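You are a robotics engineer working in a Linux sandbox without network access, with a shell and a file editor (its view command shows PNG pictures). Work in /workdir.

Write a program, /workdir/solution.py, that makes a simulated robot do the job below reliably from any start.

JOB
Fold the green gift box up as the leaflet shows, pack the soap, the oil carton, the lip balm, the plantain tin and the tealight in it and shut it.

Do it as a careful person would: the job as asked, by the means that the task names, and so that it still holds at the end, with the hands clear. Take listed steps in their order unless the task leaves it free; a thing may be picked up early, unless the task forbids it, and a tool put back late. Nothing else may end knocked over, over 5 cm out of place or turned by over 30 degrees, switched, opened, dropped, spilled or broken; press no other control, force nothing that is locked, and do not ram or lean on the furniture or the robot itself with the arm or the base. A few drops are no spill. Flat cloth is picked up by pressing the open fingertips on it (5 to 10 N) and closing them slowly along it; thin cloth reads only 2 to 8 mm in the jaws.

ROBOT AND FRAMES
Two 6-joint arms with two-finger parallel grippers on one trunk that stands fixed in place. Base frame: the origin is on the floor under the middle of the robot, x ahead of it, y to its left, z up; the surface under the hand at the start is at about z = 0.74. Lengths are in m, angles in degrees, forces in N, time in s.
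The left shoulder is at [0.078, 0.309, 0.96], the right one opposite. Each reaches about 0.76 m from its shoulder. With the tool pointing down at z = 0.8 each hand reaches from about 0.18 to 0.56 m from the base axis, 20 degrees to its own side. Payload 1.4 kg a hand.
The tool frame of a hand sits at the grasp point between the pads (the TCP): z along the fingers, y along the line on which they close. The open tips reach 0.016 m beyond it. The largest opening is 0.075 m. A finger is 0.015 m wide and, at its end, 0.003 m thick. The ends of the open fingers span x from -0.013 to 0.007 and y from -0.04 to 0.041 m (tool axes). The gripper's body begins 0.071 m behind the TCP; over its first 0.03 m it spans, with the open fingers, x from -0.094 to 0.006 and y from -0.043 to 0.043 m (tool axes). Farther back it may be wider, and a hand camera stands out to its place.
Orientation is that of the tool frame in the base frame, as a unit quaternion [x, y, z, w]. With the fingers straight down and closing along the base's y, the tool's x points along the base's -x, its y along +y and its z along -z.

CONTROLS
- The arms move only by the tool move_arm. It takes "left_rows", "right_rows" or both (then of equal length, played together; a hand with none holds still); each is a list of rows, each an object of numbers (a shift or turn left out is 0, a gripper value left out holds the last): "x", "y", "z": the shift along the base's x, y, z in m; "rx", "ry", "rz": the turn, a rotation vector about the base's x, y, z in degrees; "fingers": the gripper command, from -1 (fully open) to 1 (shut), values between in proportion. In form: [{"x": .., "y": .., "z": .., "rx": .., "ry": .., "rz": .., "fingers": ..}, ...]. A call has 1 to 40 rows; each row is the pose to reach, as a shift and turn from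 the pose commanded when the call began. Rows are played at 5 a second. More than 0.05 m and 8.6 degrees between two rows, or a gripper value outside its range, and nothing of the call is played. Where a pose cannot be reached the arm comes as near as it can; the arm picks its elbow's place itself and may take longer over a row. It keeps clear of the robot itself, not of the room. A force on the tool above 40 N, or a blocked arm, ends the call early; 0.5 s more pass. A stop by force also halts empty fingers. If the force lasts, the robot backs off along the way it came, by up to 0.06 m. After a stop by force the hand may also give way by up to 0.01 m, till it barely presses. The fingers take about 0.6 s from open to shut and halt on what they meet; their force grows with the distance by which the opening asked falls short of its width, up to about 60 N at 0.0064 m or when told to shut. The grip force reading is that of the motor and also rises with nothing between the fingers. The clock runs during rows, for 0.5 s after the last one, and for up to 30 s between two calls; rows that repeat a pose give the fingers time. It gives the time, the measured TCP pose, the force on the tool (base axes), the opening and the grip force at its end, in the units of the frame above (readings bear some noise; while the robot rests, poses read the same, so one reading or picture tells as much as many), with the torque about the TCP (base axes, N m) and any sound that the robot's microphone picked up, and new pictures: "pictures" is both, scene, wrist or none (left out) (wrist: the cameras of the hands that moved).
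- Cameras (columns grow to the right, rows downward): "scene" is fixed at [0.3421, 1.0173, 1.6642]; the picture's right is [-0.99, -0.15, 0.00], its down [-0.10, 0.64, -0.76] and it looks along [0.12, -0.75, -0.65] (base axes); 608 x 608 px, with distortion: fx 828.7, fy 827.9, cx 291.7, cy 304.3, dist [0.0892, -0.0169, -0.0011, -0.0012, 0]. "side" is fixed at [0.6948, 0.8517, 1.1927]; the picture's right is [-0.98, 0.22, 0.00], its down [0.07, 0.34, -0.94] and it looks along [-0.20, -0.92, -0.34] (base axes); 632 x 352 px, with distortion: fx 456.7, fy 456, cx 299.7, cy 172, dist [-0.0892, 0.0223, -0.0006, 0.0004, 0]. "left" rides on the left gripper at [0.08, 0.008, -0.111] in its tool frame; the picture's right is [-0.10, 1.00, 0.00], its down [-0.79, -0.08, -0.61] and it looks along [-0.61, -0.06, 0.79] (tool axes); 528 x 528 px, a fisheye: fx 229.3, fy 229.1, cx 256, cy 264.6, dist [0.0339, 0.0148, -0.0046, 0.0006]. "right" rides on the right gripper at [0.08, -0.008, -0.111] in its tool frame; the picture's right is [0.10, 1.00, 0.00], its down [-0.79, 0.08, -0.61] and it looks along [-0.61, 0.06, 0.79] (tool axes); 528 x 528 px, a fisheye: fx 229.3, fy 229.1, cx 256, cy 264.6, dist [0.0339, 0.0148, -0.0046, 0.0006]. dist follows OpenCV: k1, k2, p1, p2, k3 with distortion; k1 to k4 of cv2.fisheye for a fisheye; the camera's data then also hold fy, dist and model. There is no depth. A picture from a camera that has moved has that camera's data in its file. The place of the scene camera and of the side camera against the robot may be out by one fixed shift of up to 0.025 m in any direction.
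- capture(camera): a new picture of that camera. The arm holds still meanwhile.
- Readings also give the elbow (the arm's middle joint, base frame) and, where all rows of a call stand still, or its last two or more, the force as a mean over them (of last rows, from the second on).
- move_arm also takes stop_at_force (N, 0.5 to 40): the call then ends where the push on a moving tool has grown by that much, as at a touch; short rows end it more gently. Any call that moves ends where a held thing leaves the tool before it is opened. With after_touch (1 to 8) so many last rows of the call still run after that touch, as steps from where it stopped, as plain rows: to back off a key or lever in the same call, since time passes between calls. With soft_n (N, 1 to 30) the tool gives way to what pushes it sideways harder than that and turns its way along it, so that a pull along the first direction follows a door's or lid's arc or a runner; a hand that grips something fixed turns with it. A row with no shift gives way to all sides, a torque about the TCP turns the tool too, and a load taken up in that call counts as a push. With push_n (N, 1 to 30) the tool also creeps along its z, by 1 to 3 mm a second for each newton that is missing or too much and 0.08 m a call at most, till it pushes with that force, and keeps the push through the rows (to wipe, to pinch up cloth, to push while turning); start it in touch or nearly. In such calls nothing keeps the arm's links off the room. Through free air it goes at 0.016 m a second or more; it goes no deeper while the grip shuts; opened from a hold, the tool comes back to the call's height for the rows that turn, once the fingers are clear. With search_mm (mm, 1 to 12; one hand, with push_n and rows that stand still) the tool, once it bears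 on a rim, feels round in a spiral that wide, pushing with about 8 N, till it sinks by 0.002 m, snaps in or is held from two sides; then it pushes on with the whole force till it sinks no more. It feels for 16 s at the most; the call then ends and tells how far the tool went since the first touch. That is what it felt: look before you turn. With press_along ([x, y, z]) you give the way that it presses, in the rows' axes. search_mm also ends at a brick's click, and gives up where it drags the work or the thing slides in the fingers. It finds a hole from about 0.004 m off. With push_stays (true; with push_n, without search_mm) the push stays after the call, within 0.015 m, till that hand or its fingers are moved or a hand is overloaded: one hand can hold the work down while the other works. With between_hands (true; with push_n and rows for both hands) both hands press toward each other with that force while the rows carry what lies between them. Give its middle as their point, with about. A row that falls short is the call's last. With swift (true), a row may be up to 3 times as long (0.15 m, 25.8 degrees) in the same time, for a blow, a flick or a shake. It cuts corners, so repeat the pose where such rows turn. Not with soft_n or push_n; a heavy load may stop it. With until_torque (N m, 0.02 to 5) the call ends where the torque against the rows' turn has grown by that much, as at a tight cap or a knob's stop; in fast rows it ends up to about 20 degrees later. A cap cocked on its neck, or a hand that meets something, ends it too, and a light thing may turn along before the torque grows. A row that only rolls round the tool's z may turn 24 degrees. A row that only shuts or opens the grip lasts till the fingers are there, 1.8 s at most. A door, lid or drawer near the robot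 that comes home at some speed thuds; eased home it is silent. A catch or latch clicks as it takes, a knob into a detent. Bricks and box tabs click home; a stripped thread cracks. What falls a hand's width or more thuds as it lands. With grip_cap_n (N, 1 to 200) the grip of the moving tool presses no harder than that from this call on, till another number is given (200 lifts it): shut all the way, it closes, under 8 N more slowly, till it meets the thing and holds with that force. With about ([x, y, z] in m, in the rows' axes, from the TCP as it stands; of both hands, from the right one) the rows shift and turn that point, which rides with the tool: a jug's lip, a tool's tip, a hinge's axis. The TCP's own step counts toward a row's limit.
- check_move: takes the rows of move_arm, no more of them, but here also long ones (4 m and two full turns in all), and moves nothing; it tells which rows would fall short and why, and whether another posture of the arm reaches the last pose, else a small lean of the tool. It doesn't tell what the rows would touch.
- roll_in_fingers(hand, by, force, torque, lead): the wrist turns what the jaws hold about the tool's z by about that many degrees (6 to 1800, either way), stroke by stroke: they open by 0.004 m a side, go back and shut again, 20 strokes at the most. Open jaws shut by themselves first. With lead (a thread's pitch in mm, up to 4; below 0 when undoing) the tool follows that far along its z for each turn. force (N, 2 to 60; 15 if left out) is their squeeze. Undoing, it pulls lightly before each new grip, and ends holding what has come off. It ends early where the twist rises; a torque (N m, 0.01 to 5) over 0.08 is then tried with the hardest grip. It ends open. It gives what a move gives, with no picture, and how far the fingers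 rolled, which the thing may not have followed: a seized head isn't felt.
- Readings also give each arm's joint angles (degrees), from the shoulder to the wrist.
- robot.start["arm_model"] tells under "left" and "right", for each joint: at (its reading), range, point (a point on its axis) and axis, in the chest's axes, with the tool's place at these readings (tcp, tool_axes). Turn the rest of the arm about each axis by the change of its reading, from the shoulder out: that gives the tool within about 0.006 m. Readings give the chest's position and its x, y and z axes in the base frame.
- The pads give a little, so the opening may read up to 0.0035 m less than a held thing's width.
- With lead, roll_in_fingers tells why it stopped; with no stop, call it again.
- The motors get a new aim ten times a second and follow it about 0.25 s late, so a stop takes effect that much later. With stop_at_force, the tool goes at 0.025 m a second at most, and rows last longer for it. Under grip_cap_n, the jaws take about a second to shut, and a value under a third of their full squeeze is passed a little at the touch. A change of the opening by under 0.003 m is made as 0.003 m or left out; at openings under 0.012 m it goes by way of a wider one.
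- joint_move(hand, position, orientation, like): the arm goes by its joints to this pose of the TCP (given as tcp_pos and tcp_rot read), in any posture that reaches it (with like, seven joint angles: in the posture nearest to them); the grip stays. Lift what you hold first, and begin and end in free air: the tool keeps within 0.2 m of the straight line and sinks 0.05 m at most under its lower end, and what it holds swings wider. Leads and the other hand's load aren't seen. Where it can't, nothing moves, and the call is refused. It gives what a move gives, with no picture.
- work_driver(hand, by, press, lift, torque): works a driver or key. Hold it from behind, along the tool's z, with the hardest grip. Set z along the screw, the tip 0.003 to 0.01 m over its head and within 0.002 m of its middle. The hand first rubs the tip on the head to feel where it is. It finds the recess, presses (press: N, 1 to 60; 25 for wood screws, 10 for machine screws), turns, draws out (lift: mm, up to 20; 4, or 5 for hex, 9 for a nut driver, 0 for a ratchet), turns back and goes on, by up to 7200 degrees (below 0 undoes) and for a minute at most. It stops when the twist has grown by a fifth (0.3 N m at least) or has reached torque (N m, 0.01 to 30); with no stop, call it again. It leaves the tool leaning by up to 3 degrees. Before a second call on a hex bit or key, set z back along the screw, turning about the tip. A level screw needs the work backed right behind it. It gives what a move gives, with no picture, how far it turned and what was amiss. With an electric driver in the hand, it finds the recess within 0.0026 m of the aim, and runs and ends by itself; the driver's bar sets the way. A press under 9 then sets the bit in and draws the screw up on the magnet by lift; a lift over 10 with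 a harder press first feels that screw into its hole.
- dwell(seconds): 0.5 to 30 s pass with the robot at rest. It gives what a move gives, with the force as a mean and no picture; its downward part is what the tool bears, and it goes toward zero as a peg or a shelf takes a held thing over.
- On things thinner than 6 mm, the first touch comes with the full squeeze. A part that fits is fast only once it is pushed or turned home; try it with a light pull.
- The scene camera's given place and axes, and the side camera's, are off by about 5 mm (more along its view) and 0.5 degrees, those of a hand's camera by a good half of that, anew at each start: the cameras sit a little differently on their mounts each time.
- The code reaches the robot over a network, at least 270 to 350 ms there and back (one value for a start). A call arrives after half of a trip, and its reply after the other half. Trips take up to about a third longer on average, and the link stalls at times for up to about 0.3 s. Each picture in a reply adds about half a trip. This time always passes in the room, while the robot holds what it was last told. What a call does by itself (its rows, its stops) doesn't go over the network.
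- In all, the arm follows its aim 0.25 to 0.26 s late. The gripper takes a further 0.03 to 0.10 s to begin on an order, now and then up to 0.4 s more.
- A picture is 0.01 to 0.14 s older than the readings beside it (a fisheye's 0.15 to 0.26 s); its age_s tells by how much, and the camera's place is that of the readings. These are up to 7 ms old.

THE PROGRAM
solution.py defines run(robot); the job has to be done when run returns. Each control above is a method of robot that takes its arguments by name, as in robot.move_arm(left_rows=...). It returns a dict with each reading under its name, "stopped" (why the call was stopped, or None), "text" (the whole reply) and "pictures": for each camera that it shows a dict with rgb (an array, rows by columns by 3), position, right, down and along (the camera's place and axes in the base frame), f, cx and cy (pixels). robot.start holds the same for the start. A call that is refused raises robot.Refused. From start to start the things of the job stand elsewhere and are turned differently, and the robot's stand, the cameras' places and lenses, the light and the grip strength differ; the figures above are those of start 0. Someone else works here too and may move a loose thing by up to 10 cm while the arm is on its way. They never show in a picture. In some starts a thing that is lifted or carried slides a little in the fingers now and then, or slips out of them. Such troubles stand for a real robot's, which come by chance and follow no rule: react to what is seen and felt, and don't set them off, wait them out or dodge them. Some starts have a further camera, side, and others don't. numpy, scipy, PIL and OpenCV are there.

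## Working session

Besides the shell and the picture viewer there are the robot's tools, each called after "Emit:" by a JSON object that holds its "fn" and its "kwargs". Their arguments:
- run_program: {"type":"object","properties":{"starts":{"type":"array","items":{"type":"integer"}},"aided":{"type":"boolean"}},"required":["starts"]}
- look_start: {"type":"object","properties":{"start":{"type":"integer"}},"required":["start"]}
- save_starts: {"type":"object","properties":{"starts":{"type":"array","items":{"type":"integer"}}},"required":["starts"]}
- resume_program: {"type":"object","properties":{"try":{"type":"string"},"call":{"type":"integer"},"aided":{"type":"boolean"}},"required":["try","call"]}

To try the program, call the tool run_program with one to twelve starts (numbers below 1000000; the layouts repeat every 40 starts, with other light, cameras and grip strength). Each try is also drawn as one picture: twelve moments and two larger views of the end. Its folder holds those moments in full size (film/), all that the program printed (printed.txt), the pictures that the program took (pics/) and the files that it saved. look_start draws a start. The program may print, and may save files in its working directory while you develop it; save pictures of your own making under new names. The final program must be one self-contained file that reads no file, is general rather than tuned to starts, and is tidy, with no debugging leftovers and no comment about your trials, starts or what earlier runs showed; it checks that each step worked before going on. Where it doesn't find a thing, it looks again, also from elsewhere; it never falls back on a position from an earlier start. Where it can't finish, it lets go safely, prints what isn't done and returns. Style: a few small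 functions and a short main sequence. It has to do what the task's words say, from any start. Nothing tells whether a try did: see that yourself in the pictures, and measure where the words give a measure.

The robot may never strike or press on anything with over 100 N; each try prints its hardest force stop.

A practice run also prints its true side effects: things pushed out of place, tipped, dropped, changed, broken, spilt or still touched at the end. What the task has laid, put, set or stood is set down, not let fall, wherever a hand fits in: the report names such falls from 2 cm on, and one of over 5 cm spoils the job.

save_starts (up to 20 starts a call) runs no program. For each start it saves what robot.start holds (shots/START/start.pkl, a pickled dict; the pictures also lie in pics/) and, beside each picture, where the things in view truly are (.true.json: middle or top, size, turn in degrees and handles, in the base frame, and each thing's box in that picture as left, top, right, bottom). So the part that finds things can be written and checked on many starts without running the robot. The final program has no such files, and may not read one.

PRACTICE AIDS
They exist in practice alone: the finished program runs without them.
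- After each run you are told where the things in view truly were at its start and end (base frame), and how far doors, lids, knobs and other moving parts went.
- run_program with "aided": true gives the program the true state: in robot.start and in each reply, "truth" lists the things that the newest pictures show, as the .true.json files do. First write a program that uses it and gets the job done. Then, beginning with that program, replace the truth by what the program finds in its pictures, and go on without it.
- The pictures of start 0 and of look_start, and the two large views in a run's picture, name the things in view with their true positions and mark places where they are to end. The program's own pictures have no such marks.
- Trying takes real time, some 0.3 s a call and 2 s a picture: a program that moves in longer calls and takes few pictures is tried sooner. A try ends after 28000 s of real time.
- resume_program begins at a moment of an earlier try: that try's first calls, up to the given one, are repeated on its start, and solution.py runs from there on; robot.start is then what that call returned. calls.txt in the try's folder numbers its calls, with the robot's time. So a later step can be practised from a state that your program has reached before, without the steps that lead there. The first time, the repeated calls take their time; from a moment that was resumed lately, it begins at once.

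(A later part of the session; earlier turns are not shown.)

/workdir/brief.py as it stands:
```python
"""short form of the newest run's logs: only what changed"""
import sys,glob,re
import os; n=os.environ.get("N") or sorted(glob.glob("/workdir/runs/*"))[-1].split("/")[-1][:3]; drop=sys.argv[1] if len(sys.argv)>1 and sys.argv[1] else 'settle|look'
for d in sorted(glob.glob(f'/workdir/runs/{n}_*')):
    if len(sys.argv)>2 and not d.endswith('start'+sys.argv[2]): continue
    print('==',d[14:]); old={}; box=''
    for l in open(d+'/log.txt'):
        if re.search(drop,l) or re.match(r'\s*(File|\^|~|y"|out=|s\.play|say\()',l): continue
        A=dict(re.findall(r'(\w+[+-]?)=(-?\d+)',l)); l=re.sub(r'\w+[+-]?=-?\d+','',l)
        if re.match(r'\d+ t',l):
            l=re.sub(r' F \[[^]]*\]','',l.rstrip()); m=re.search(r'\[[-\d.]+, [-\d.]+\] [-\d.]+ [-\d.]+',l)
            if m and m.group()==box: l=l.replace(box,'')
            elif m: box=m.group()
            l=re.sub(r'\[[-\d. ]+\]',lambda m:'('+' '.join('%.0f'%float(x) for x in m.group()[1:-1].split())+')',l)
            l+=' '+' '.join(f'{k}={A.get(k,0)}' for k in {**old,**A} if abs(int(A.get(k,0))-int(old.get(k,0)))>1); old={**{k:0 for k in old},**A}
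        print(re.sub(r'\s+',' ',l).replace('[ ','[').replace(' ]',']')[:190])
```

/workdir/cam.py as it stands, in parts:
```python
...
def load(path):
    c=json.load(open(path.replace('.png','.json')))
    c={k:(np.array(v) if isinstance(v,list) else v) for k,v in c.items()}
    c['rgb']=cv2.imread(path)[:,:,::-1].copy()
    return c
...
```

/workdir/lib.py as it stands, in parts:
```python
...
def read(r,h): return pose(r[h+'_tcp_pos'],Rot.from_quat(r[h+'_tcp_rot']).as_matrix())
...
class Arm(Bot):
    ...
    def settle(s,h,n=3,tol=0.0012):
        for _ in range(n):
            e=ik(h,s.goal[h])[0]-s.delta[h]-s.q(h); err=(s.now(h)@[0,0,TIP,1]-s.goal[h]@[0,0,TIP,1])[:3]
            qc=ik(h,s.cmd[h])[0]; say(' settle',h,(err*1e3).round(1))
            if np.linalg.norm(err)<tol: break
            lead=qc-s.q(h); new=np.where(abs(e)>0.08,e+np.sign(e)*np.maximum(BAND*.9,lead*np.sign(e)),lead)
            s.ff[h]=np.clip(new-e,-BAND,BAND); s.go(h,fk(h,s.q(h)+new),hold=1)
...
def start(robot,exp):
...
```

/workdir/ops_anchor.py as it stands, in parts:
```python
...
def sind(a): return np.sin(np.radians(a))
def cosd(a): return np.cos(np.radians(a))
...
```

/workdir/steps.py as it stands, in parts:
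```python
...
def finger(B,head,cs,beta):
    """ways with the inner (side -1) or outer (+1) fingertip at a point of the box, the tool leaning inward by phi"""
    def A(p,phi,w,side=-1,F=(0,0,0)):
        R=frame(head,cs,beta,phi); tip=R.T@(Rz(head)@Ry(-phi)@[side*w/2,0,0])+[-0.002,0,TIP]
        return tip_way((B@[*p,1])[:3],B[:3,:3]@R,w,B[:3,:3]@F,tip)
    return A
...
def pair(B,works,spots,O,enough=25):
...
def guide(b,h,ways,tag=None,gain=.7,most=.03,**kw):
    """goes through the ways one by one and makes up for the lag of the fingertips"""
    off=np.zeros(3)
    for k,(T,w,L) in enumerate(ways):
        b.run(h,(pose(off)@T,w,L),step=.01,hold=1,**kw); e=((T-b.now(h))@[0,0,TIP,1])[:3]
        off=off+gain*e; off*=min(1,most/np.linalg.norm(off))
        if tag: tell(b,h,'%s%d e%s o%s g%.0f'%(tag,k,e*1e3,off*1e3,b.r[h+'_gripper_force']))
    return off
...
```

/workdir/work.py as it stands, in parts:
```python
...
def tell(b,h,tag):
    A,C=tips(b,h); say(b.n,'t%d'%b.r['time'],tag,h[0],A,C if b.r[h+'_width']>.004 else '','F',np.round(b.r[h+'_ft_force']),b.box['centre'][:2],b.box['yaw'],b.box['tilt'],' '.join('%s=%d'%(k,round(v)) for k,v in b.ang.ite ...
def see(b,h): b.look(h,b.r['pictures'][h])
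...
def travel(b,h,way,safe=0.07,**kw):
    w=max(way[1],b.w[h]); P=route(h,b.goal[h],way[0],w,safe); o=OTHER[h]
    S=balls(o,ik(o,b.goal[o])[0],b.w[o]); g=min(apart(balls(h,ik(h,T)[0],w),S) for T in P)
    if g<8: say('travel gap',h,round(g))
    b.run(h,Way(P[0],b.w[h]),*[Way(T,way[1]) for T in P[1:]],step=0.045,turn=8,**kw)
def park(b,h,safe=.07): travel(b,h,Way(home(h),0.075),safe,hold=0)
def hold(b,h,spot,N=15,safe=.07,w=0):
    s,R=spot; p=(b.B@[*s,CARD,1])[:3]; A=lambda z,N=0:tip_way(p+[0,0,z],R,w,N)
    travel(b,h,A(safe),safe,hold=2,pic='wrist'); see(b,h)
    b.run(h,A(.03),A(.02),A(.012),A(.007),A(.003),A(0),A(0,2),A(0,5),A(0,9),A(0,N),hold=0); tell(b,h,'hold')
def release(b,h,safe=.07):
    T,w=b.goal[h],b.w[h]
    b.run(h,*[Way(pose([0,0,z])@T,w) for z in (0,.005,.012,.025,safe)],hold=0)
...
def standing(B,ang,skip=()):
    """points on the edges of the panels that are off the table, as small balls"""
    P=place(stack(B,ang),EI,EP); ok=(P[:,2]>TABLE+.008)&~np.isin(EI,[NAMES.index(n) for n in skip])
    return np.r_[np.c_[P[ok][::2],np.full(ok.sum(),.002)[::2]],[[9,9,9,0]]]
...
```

Emit:
{"fn": "resume_program", "kwargs": {"try": "054_start34", "call": 249, "aided": true}}

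```text
start 34: the program crashed; ended at 867 s after 0 calls; force stops 0; side effects: none; picture: runs/055_start34/film.png
truly, at the start (base frame, m): green gift box middle [0.405, 0.019, 0.741], turned 167.0 degrees; soap middle [0.338, 0.381, 0.75], turned -9.0 degrees; green gift box inside top [0.405, 0.017, 0.743], turned 167.0 degrees; oil carton middle [0.383, -0.374, 0.751], turned -83.0 degrees; lip balm middle [0.336, -0.292, 0.751], turned 177.0 degrees; plantain tin middle [0.372, 0.285, 0.749], turned -25.0 degrees; tealight middle [0.435, 0.294, 0.748], turned -90.0 degrees; green gift box right back ear middle [0.262, -0.04, 0.741], turned to 0.0 degrees (shut 90.0, open 0.0); green gift box right lid wing middle [0.251, -0.13, 0.741], turned to 0.0 degrees (shut 90.0, open 0.0); green gift box right front ear middle [0.304, 0.138, 0.741], turned to -0.0 degrees (shut 90.0, open 0.0); green gift box back wall middle [0.384, -0.07, 0.741], turned to -0.0 degrees (shut 90.0, open 0.0); green gift box right side middle [0.282, 0.048, 0.741], turned to 0.0 degrees (shut 90.0, open 0.0); green gift box lid middle [0.364, -0.154, 0.741], turned to 0.0 degrees (shut 90.0, open 0.0); green gift box wall top middle [0.433, 0.134, 0.741], turned to -0.0 degrees (shut 90.0, open 0.0); green gift box front wall middle [0.426, 0.107, 0.741], turned to -0.0 degrees (shut 90.0, open 0.0); green gift box inner wall middle [0.439, 0.161, 0.741], turned to 0.0 degrees (shut 90.0, open 0.0)
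truly, at the end (base frame, m): green gift box middle [0.385, -0.025, 0.742], turned 178.0 degrees; soap middle [0.338, 0.381, 0.75], turned -9.0 degrees; green gift box inside top [0.385, -0.026, 0.743], turned 178.0 degrees; oil carton middle [0.383, -0.374, 0.751], turned -83.0 degrees; lip balm middle [0.337, -0.308, 0.751], turned 178.0 degrees; plantain tin middle [0.372, 0.285, 0.749], turned -25.0 degrees; tealight middle [0.435, 0.294, 0.748], turned -90.0 degrees; green gift box lid flap middle [0.375, -0.265, 0.762], turned to 85.5 degrees (shut 90.0, open 0.0); green gift box right lid wing middle [0.28, -0.201, 0.76], turned to 86.5 degrees (shut 90.0, open 0.0); green gift box lid middle [0.378, -0.202, 0.742], turned to 0.0 degrees (shut 90.0, open 0.0); lid middle [0.13, 0.76, 0.974], turned -140.0 degrees; lavender oil bottle middle [0.13, 0.76, 0.94], turned -140.0 degrees; green gift box left lid wing middle [0.474, -0.209, 0.76], turned to 90.2 degrees (shut 90.0, open 0.0); desk fan middle [0.391, 0.825, 1.099], turned -176.0 degrees; green gift box right back ear middle [0.301, -0.089, 0.772], turned to 80.9 degrees (shut 90.0, open 0.0); green gift box back wall middle [0.381, -0.116, 0.741], turned to 0.0 degrees (shut 90.0, open 0.0)
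truly, parts that move: green gift box right back ear turns from 90 (shut) to 0 (open) degrees: 0 at the start, 0 to 81 on the way, 80.9 at the end; green gift box right lid wing turns from 90 (shut) to 0 (open) degrees: 0 at the start, 0 to 86.5 on the way, 86.5 at the end; green gift box right front ear turns from 90 (shut) to 0 (open) degrees: -0 at the start, -0 to 89.7 on the way, 80.9 at the end; green gift box back wall turns from 90 (shut) to 0 (open) degrees: -0 at the start, -0.2 to 0.1 on the way, 0 at the end; green gift box right side turns from 90 (shut) to 0 (open) degrees: 0 at the start, 0 to 76.6 on the way, 75.2 at the end; green gift box lid turns from 90 (shut) to 0 (open) degrees: 0 at the start, 0 to 0 on the way, 0 at the end; green gift box wall top turns from 90 (shut) to 0 (open) degrees: -0 at the start, -0 to 137.7 on the way, 80.8 at the end; green gift box front wall turns from 90 (shut) to 0 (open) degrees: -0 at the start, -0.3 to 0.1 on the way, -0 at the end
Traceback (most recent call last):
  File "solution.py", line 3, in run
    def run(robot): start(robot,exp)
                    ~~~~~^^^^^^^^^^^
  File "/workdir/lib.py", line 155, in start
    else: raise Exception('no snapshot')
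          ^^^^^^^^^^^^^^^^^^^^^^^^^^^^^^
Exception: no snapshot
```

```bash
cd /workdir; python3 brief.py | sed 's/ e(.*) o([^)]*)//'; ls runs/055*/pics
```

```text
== 055_start34
304_scene.json
304_scene.pngTraceback (most recent call last):
  File "/workdir/brief.py", line 7, in <module>
    for l in open(d+'/log.txt'):
             ~~~~^^^^^^^^^^^^^^
FileNotFoundError: [Errno 2] No such file or directory: '/workdir/runs/055_start34/log.txt'
```

```bash
cd /workdir; tail -4 runs/054_start34/calls.txt; python3 -c "
import pickle
S=pickle.load(open('runs/054_start34/snaps.pkl','rb')); print([(k,v[0]) for k,v in S.items()][-4:])"
```

```text
246 857.1 s move_arm
247 861.3 s move_arm
248 866.8 s move_arm
249 867.1 s capture
[(246, 857.1), (247, 861.3), (248, 866.8), (249, 866.8)]
```

Emit:
{"fn": "resume_program", "kwargs": {"try": "054_start34", "call": 248, "aided": true}}

```text
start 34: the program ran to its end; ended at 961 s after 33 calls; force stops 0; side effects: none; picture: runs/056_start34/film.png
truly, at the start (base frame, m): green gift box middle [0.405, 0.019, 0.741], turned 167.0 degrees; soap middle [0.338, 0.381, 0.75], turned -9.0 degrees; green gift box inside top [0.405, 0.017, 0.743], turned 167.0 degrees; oil carton middle [0.383, -0.374, 0.751], turned -83.0 degrees; lip balm middle [0.336, -0.292, 0.751], turned 177.0 degrees; plantain tin middle [0.372, 0.285, 0.749], turned -25.0 degrees; tealight middle [0.435, 0.294, 0.748], turned -90.0 degrees; green gift box right back ear middle [0.262, -0.04, 0.741], turned to 0.0 degrees (shut 90.0, open 0.0); green gift box right lid wing middle [0.251, -0.13, 0.741], turned to 0.0 degrees (shut 90.0, open 0.0); green gift box right front ear middle [0.304, 0.138, 0.741], turned to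 -0.0 degrees (shut 90.0, open 0.0); green gift box back wall middle [0.384, -0.07, 0.741], turned to -0.0 degrees (shut 90.0, open 0.0); green gift box right side middle [0.282, 0.048, 0.741], turned to 0.0 degrees (shut 90.0, open 0.0); green gift box lid middle [0.364, -0.154, 0.741], turned to 0.0 degrees (shut 90.0, open 0.0); green gift box wall top middle [0.433, 0.134, 0.741], turned to -0.0 degrees (shut 90.0, open 0.0); green gift box front wall middle [0.426, 0.107, 0.741], turned to -0.0 degrees (shut 90.0, open 0.0); green gift box inner wall middle [0.439, 0.161, 0.741], turned to 0.0 degrees (shut 90.0, open 0.0)
truly, at the end (base frame, m): green gift box middle [0.402, -0.011, 0.741], turned 175.0 degrees; soap middle [0.338, 0.381, 0.75], turned -9.0 degrees; green gift box inside top [0.402, -0.012, 0.743], turned 175.0 degrees; oil carton middle [0.383, -0.374, 0.751], turned -83.0 degrees; lip balm middle [0.337, -0.308, 0.751], turned 178.0 degrees; plantain tin middle [0.372, 0.285, 0.749], turned -25.0 degrees; tealight middle [0.435, 0.294, 0.748], turned -90.0 degrees; green gift box lid flap middle [0.382, -0.25, 0.762], turned to 85.4 degrees (shut 90.0, open 0.0); green gift box right lid wing middle [0.289, -0.182, 0.76], turned to 86.4 degrees (shut 90.0, open 0.0); lid middle [0.13, 0.76, 0.974], turned -140.0 degrees; lavender oil bottle middle [0.13, 0.76, 0.94], turned -140.0 degrees; green gift box lid middle [0.387, -0.187, 0.742], turned to -0.2 degrees (shut 90.0, open 0.0); green gift box left lid wing middle [0.484, -0.198, 0.76], turned to 90.1 degrees (shut 90.0, open 0.0); desk fan middle [0.391, 0.825, 1.099], turned -176.0 degrees; green gift box right back ear middle [0.319, -0.072, 0.769], turned to 80.8 degrees (shut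 90.0, open 0.0); green gift box back wall middle [0.394, -0.102, 0.742], turned to 0.2 degrees (shut 90.0, open 0.0)
truly, parts that move: green gift box right back ear turns from 90 (shut) to 0 (open) degrees: 0 at the start, 0 to 81 on the way, 80.8 at the end; green gift box right lid wing turns from 90 (shut) to 0 (open) degrees: 0 at the start, 0 to 86.5 on the way, 86.4 at the end; green gift box right front ear turns from 90 (shut) to 0 (open) degrees: -0 at the start, -0 to 112.6 on the way, 80.9 at the end; green gift box back wall turns from 90 (shut) to 0 (open) degrees: -0 at the start, -0.2 to 13.8 on the way, 0.2 at the end; green gift box right side turns from 90 (shut) to 0 (open) degrees: 0 at the start, 0 to 87.4 on the way, 82.3 at the end; green gift box lid turns from 90 (shut) to 0 (open) degrees: 0 at the start, -0.2 to 0.7 on the way, -0.2 at the end; green gift box wall top turns from 90 (shut) to 0 (open) degrees: -0 at the start, -0 to 137.7 on the way, 86.9 at the end; green gift box front wall turns from 90 (shut) to 0 (open) degrees: -0 at the start, -0.3 to 85.7 on the way, 45.9 at the end
```

```bash
cd /workdir; python3 brief.py | sed 's/ e(.*) o([^)]*)//'; ls runs/056*/pics
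```

```text
== 056_start34
resumed /workdir/runs/054_start34/snaps.pkl 249 
plan front left (1, 10, 0, 90.1, 15) (0, -0.055) (50, 38, 32) 
251 t877 hold r (-10 -57 1) [0.388, -0.022] 178.0 0 bear-=81 wing-=86 fear-=81 side-=75 top=81 inner=9 flap=86 wing+=90 bear+=-8 side+=69 fear+=82
253 t887 pinch w2.5 l (-2 120 36) [0.389, -0.021] 178.0 0 top=84
254 t891 turn l (-2 94 80) [0.389, -0.021] 178.0 5 top=65 inner=5 fear+=84 back=6 front=35
255 t895 rest l (-4 112 110) (-3 64 96) [0.389, -0.021] 178.0 0 top=75 inner=8 fear+=82 back=0 front=16
plan roll left (-1, 0, 0) (0, -0.055) (66, 26, 37) 
260 t917 hold r (-6 -59 3) [0.392, -0.015] 178.0 0 side+=84
263 t925 a0 g0 l (-3 111 18) (-2 43 49) [0.392, -0.014] 178.0 0 front=18
264 t927 a1 g0 l (-2 106 29) (-1 37 58) [0.392, -0.014] 178.0 1 front=27
265 t928 a2 g1 l (-3 101 36) (-0 30 61) front=38
266 t930 a3 g0 l (-2 76 45) (0 6 70) [0.392, -0.014] 178.0 0 fear-=93 top=73 fear+=86 front=73
267 t931 a4 g0 l (-1 71 44) (1 0 69) fear-=102 top=71 fear+=91 front=80
268 t933 a5 g12 l (-0 71 39) (1 17 62) fear-=97 fear+=88
269 t935 a6 g22 l (-1 71 38) (1 18 50) fear-=103 top=80 inner=12 fear+=97
270 t936 a7 g21 l (0 68 40) (2 13 42) fear-=113 top=82 side+=87 fear+=106 front=86
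271 t938 a8 g23 l (1 70 40) (2 15 37) fear-=108 top=87 side+=90 fear+=102
272 t939 a9 g22 l (2 76 40) (3 21 36) fear-=92 top=92 fear+=89 front=80
273 t940 a10 g21 l (2 77 38) (4 23 36) fear-=89 front=78
274 t942 a11 g20 l (2 79 38) (4 24 36) 
275 t943 a12 g20 l (2 81 36) (3 26 36) [0.393, -0.014] 178.0 0 front=75
276 t945 sq g33.6 l (2 81 39) (3 27 39) 
277 t947 open l (3 83 37) (4 29 38) top=90 inner=19
282 t960 end l (-187 482 211) (-144 420 209) [0.402, -0.011] 175.0 0 fear-=81 side-=82 top=87 inner=8 side+=84 front=46
304_right.json
304_right.png
307_left.json
307_left.png
309_scene.json
309_scene.png
314_right.json
314_right.png
316_left.json
316_left.png
332_left.json
332_left.png
332_scene.json
332_scene.png
338_scene.json
338_scene.png
```

```bash
cd /workdir; cat >> steps.py <<'EOF'
def roll_way(B,cs,beta,u=0):
    A=finger(B,90,cs,beta)
    def at(t,i,Fn=0,Ft=0,r=16,back=0,vo=None,f=90,up=0,phi=None):
        a=t+i+f-90; t+=f-90; n=np.array([cosd(a),sind(a)]); d=np.array([-sind(a),cosd(a)])
        p=np.array([66.5+49*cosd(f)-6.9*sind(t),1.4+49*sind(f)+6.9*cosd(t)+up])+r*d+(1.4+back)*n
        phi=np.interp(a,[0,60,120,170],[-25,-20,-15,0]) if phi is None else phi
        w=(vo-p[0])/cosd(phi) if vo else 22
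        F=-Fn*n+Ft*d; F[0]=min(F[0],0)
        return A((u,p[0]/1e3,p[1]/1e3),phi,w/1e3,-1,(0,*F))
    return at
def front_roll(b,h='left',label=(-1,0,0)):
    o=OTHER[h]; A=roll_way(b.B,*label); works=[(h,[A(15,25),A(30,55),A(90,90)],0,0)]
    _,_,_,spot,m=pair(b.B,works,[(u,v) for u in (-.05,0,.05) for v in (-.04,-.055)],standing(b.B,b.ang)); say(spot[0],m)
    hold(b,o,spot,18,safe=.08); f,t,i=(b.ang[k] for k in ('front','top','inner'))
    travel(b,h,A(t,i,back=25,f=f,up=35),.11,hold=2,pic='wrist'); see(b,h); A=roll_way(b.B.copy(),*label)
    b.run(h,A(t,i,back=10,f=f),step=.01,hold=0); b.settle(h,1)
    guide(b,h,[A(t,i,0,f=f),A(t+2,i+2,2,f=70),A(t+5,i+6,3),A(20,45,7,1),A(28,52,11,3,vo=73),A(42,55,13,4,vo=73),A(58,55,13,4,vo=72),A(74,55,13,4,vo=70),A(90,55,13,4,vo=68),A(90,72,13,4,vo=66),A(90,90,13,4,vo=66)],'a',most=.015,grip_cap_n=30)
    b.run(h,A(90,90,0,6,vo=60),hold=3,grip_cap_n=40,pic='both'); tell(b,h,'sq w%.1f g%.1f'%(b.r[h+'_width']*1e3,b.r[h+'_gripper_force']))
    b.run(h,A(90,90,back=10,vo=78),hold=2,grip_cap_n=200); tell(b,h,'open'); release(b,h,.08)
    park(b,h,.1); release(b,o,.08); park(b,o,.08); b.cap('scene'); tell(b,h,'end')
EOF
cat > solution.py <<'EOF'
import sys; sys.path.insert(0,'/workdir')
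from steps import *
def run(robot): start(robot,exp)
def exp(b):
    front_roll(b)
EOF
```

```text
(no output)
```

Emit:
{"fn": "resume_program", "kwargs": {"try": "042_start34", "call": 227, "aided": true}}

```text
start 34: the program ran to its end; ended at 852 s after 23 calls; force stops 0; side effects: none; picture: runs/057_start34/film.png
truly, at the start (base frame, m): green gift box middle [0.405, 0.019, 0.741], turned 167.0 degrees; soap middle [0.338, 0.381, 0.75], turned -9.0 degrees; green gift box inside top [0.405, 0.017, 0.743], turned 167.0 degrees; oil carton middle [0.383, -0.374, 0.751], turned -83.0 degrees; lip balm middle [0.336, -0.292, 0.751], turned 177.0 degrees; plantain tin middle [0.372, 0.285, 0.749], turned -25.0 degrees; tealight middle [0.435, 0.294, 0.748], turned -90.0 degrees; green gift box right back ear middle [0.262, -0.04, 0.741], turned to 0.0 degrees (shut 90.0, open 0.0); green gift box right lid wing middle [0.251, -0.13, 0.741], turned to 0.0 degrees (shut 90.0, open 0.0); green gift box right front ear middle [0.304, 0.138, 0.741], turned to -0.0 degrees (shut 90.0, open 0.0); green gift box back wall middle [0.384, -0.07, 0.741], turned to -0.0 degrees (shut 90.0, open 0.0); green gift box right side middle [0.282, 0.048, 0.741], turned to 0.0 degrees (shut 90.0, open 0.0); green gift box lid middle [0.364, -0.154, 0.741], turned to 0.0 degrees (shut 90.0, open 0.0); green gift box wall top middle [0.433, 0.134, 0.741], turned to -0.0 degrees (shut 90.0, open 0.0); green gift box front wall middle [0.426, 0.107, 0.741], turned to -0.0 degrees (shut 90.0, open 0.0); green gift box inner wall middle [0.439, 0.161, 0.741], turned to 0.0 degrees (shut 90.0, open 0.0)
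truly, at the end (base frame, m): green gift box middle [0.426, 0.007, 0.741], turned -180.0 degrees; soap middle [0.338, 0.381, 0.75], turned -9.0 degrees; green gift box inside top [0.426, 0.006, 0.743], turned -180.0 degrees; oil carton middle [0.383, -0.374, 0.751], turned -83.0 degrees; lip balm middle [0.337, -0.3, 0.751], turned 176.0 degrees; plantain tin middle [0.372, 0.285, 0.749], turned -25.0 degrees; tealight middle [0.435, 0.294, 0.748], turned -90.0 degrees; green gift box lid flap middle [0.427, -0.233, 0.762], turned to 85.7 degrees (shut 90.0, open 0.0); lid middle [0.13, 0.76, 0.974], turned -140.0 degrees; green gift box right lid wing middle [0.329, -0.173, 0.76], turned to 86.5 degrees (shut 90.0, open 0.0); lavender oil bottle middle [0.13, 0.76, 0.94], turned -140.0 degrees; green gift box lid middle [0.427, -0.17, 0.742], turned to 0.0 degrees (shut 90.0, open 0.0); desk fan middle [0.391, 0.825, 1.099], turned -176.0 degrees; green gift box inner wall middle [0.426, 0.099, 0.813], turned to 22.3 degrees (shut 90.0, open 0.0); green gift box left lid wing middle [0.524, -0.172, 0.76], turned to 90.2 degrees (shut 90.0, open 0.0); green gift box wall top middle [0.426, 0.102, 0.786], turned to 18.4 degrees (shut 90.0, open 0.0)
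truly, parts that move: green gift box right back ear turns from 90 (shut) to 0 (open) degrees: 0 at the start, 0 to 81.4 on the way, 81.4 at the end; green gift box right lid wing turns from 90 (shut) to 0 (open) degrees: 0 at the start, 0 to 86.5 on the way, 86.5 at the end; green gift box right front ear turns from 90 (shut) to 0 (open) degrees: -0 at the start, -0 to 136.4 on the way, 82.2 at the end; green gift box back wall turns from 90 (shut) to 0 (open) degrees: -0 at the start, -0.2 to 0.2 on the way, 0 at the end; green gift box right side turns from 90 (shut) to 0 (open) degrees: 0 at the start, 0 to 77.5 on the way, 74.4 at the end; green gift box lid turns from 90 (shut) to 0 (open) degrees: 0 at the start, 0 to 0.1 on the way, 0 at the end; green gift box wall top turns from 90 (shut) to 0 (open) degrees: -0 at the start, -0 to 36.1 on the way, 18.4 at the end; green gift box front wall turns from 90 (shut) to 0 (open) degrees: -0 at the start, -0 to 98.8 on the way, 56.7 at the end
```

```bash
cd /workdir; python3 brief.py | sed 's/ e(.*) o([^)]*)//'; grep " a[0-9]" runs/057*/log.txt | grep -o "F \[[^]]*\]" | tr '\n' ' '
```

```text
== 057_start34
resumed /workdir/runs/042_start34/snaps.pkl 228 
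(0, -0.055) (65, 26, 26) 
230 t811 hold r (-8 -54 2) [0.426, 0.007] -180.0 0 bear-=81 wing-=86 fear-=82 side-=78 top=12 front=53 inner=22 flap=86 wing+=90 bear+=75 side+=76 fear+=91
234 t819 a0 g0 l (-0 123 52) (0 103 61) fear+=82
235 t821 a1 g0 l (-2 98 63) (-2 77 71) fear-=86 front=77 fear+=86
236 t822 a2 g0 l (-2 78 63) (-2 58 71) fear-=94 top=15 front=91 inner=24 fear+=94
237 t824 a3 g0 l (-3 70 58) (-2 50 65) fear-=112 top=24 front=95 inner=33 fear+=111
238 t825 a4 g0 l (-3 70 52) (-2 45 60) fear-=131 top=33 front=97 inner=40 fear+=126
239 t827 a5 g1 l (-2 72 50) (-2 44 58) fear-=136 front=99 fear+=129
240 t828 a6 g2 l (-2 70 50) (-2 45 58) fear-=134
241 t829 a7 g2 l (-2 68 51) (-2 44 57) fear-=132
242 t831 a8 g0 l (-2 63 54) (-2 44 57) 
243 t832 a9 g0 l (-2 57 56) (-1 44 58) 
244 t833 a10 g1 l (-1 53 58) (-1 45 58) 
245 t836 sq w1.5 g0.6 l (-0 49 61) fear-=123 front=96 fear+=123
246 t837 open l (0 78 61) (0 48 61) 
251 t851 end l (-167 480 211) (-130 416 209) fear-=82 top=18 front=57 inner=22 side+=74 fear+=83
F [-7.  4.  0.] F [-7.  3. -0.] F [-9.  6.  2.] F [-9.  6.  6.] F [-6.  6.  9.] F [-5.  5. 14.] F [-7.  5. 17.] F [-6.  5. 20.] F [-6.  5. 20.] F [-7.  3. 19.] F [-8.  4. 15.] 
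```

```bash
cd /workdir; python3 - <<'EOF'
s=open('steps.py').read()
i=s.rindex("    guide(b,h,[A(t,i,0,f=f)"); j=s.index("\n",i)
s=s[:i]+"    guide(b,h,[A(t,i,0,f=f),A(t+2,i+2,1,f=70),A(t+5,i+8,3,f=83,vo=80),A(25,45,8,f=85,vo=79),A(32,55,12,f=85,vo=78),A(45,58,13,1,f=86,vo=77),A(60,58,13,2,f=87,vo=74),A(75,58,13,3,f=88,vo=71),A(90,58,13,4,vo=68),A(90,74,13,4,vo=66),A(90,90,13,4,vo=66)],'a',most=.02,grip_cap_n=30)"+s[j:]
s=s.replace("        F=-Fn*n+Ft*d; F[0]=min(F[0],0)\n","        F=-Fn*n+Ft*d; F[0]=0 if Fn>5 else min(F[0],0)\n")
open('steps.py','w').write(s)
EOF
```

```text
(no output)
```

Emit:
{"fn": "resume_program", "kwargs": {"try": "042_start34", "call": 227, "aided": true}}

```text
start 34: the program ran to its end; ended at 852 s after 23 calls; force stops 0; side effects: none; picture: runs/058_start34/film.png
truly, at the start (base frame, m): green gift box middle [0.405, 0.019, 0.741], turned 167.0 degrees; soap middle [0.338, 0.381, 0.75], turned -9.0 degrees; green gift box inside top [0.405, 0.017, 0.743], turned 167.0 degrees; oil carton middle [0.383, -0.374, 0.751], turned -83.0 degrees; lip balm middle [0.336, -0.292, 0.751], turned 177.0 degrees; plantain tin middle [0.372, 0.285, 0.749], turned -25.0 degrees; tealight middle [0.435, 0.294, 0.748], turned -90.0 degrees; green gift box right back ear middle [0.262, -0.04, 0.741], turned to 0.0 degrees (shut 90.0, open 0.0); green gift box right lid wing middle [0.251, -0.13, 0.741], turned to 0.0 degrees (shut 90.0, open 0.0); green gift box right front ear middle [0.304, 0.138, 0.741], turned to -0.0 degrees (shut 90.0, open 0.0); green gift box back wall middle [0.384, -0.07, 0.741], turned to -0.0 degrees (shut 90.0, open 0.0); green gift box right side middle [0.282, 0.048, 0.741],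 turned to 0.0 degrees (shut 90.0, open 0.0); green gift box lid middle [0.364, -0.154, 0.741], turned to 0.0 degrees (shut 90.0, open 0.0); green gift box wall top middle [0.433, 0.134, 0.741], turned to -0.0 degrees (shut 90.0, open 0.0); green gift box front wall middle [0.426, 0.107, 0.741], turned to -0.0 degrees (shut 90.0, open 0.0); green gift box inner wall middle [0.439, 0.161, 0.741], turned to 0.0 degrees (shut 90.0, open 0.0)
truly, at the end (base frame, m): green gift box middle [0.426, 0.007, 0.741], turned -180.0 degrees; soap middle [0.338, 0.381, 0.75], turned -9.0 degrees; green gift box inside top [0.426, 0.005, 0.743], turned -180.0 degrees; oil carton middle [0.383, -0.374, 0.751], turned -83.0 degrees; lip balm middle [0.337, -0.3, 0.751], turned 176.0 degrees; plantain tin middle [0.372, 0.285, 0.749], turned -25.0 degrees; tealight middle [0.435, 0.294, 0.748], turned -90.0 degrees; green gift box lid flap middle [0.427, -0.233, 0.762], turned to 85.7 degrees (shut 90.0, open 0.0); green gift box right lid wing middle [0.329, -0.173, 0.76], turned to 86.5 degrees (shut 90.0, open 0.0); lid middle [0.13, 0.76, 0.974], turned -140.0 degrees; lavender oil bottle middle [0.13, 0.76, 0.94], turned -140.0 degrees; green gift box lid middle [0.427, -0.17, 0.742], turned to -0.1 degrees (shut 90.0, open 0.0); desk fan middle [0.391, 0.825, 1.099], turned -176.0 degrees; green gift box inner wall middle [0.426, 0.099, 0.81], turned to 41.2 degrees (shut 90.0, open 0.0); green gift box left lid wing middle [0.524, -0.173, 0.76], turned to 90.2 degrees (shut 90.0, open 0.0); green gift box wall top middle [0.426, 0.105, 0.784], turned to 13.1 degrees (shut 90.0, open 0.0)
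truly, parts that move: green gift box right back ear turns from 90 (shut) to 0 (open) degrees: 0 at the start, 0 to 81.4 on the way, 81.4 at the end; green gift box right lid wing turns from 90 (shut) to 0 (open) degrees: 0 at the start, 0 to 86.5 on the way, 86.5 at the end; green gift box right front ear turns from 90 (shut) to 0 (open) degrees: -0 at the start, -0 to 106.4 on the way, 82.2 at the end; green gift box back wall turns from 90 (shut) to 0 (open) degrees: -0 at the start, -0.2 to 0.2 on the way, 0.1 at the end; green gift box right side turns from 90 (shut) to 0 (open) degrees: 0 at the start, 0 to 81.4 on the way, 80.8 at the end; green gift box lid turns from 90 (shut) to 0 (open) degrees: 0 at the start, -0.1 to 0.1 on the way, -0.1 at the end; green gift box wall top turns from 90 (shut) to 0 (open) degrees: -0 at the start, -0 to 28.6 on the way, 13.1 at the end; green gift box front wall turns from 90 (shut) to 0 (open) degrees: -0 at the start, -0 to 92.6 on the way, 52.8 at the end
```

```bash
cd /workdir; python3 brief.py | sed 's/ e(.*) o([^)]*)//'; grep " a[0-9]" runs/058*/log.txt | grep -o "F \[[^]]*\]" | tr '\n' ' '
```

```text
== 058_start34
resumed /workdir/runs/042_start34/snaps.pkl 228 
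(0, -0.055) (65, 26, 26) 
230 t811 hold r (-8 -53 2) [0.426, 0.007] -180.0 0 bear-=81 wing-=86 fear-=82 side-=78 top=12 front=53 inner=22 flap=86 wing+=90 bear+=75 side+=76 fear+=82
234 t819 a0 g0 l (4 122 54) (4 102 63) front=56
235 t821 a1 g0 l (-2 102 60) (-2 82 69) fear-=85 front=74 fear+=85
236 t823 a2 g0 l (-4 79 64) (-4 62 70) fear-=92 front=90 fear+=92
237 t824 a3 g0 l (-4 82 58) (-4 57 66) fear-=94 top=19 inner=32 fear+=94
238 t826 a4 g1 l (-4 80 56) (-4 55 64) top=21 inner=40
239 t827 a5 g0 l (-4 82 54) (-4 54 62) inner=45
240 t828 a6 g0 l (-4 78 52) (-4 53 58) top=24 inner=60
241 t829 a7 g0 l (-4 75 52) (-3 52 56) top=27 inner=66
242 t831 a8 g0 l (-4 70 53) (-3 52 55) top=29 inner=68
243 t832 a9 g10 l (-3 67 54) (-3 52 54) inner=75
244 t834 a10 g15 l (-3 66 55) (-3 56 55) top=26 inner=81
245 t835 sq w2.0 g0.0 l (-2 64 60) top=24 inner=61
246 t837 open l (-2 90 61) (-2 60 60) fear-=106 front=93 fear+=106
251 t851 end l (-166 478 210) (-129 413 208) fear-=82 top=13 front=53 inner=41 side+=81 fear+=82
F [-7.  3. -0.] F [-0.  2. -4.] F [-9.  6.  2.] F [-8.  4.  8.] F [-7.  5. 13.] F [-5.  6. 17.] F [-6.  8. 20.] F [-6.  7. 22.] F [-5.  6. 22.] F [-7.  7. 20.] F [-5.  5. 18.] 
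```

```bash
cd /workdir; ls; wc -l *.py; cat solution.py; ls runs | tail -20
```

```text
__pycache__
box.py
brief.py
cam.py
coll.py
finger.py
fit0.py
kin.py
last.sh
lib.py
mock.py
mont.py
ops.py
ops_anchor.py
pics
plan.py
runs
shots
solution.py
start0
steps.py
v
work.py
   98 box.py
   16 brief.py
   47 cam.py
   30 coll.py
   24 finger.py
   48 fit0.py
   42 kin.py
  159 lib.py
   25 mock.py
   11 mont.py
   57 ops.py
   57 ops_anchor.py
   73 plan.py
    5 solution.py
  451 steps.py
  102 work.py
 1245 total
import sys; sys.path.insert(0,'/workdir')
from steps import *
def run(robot): start(robot,exp)
def exp(b):
    front_roll(b)
039_start34
040_start34
041_start34
042_start34
043_start34
044_start34
045_start34
046_start34
047_start34
048_start34
049_start34
050_start34
051_start34
052_start34
053_start34
054_start34
055_start34
056_start34
057_start34
058_start34
```

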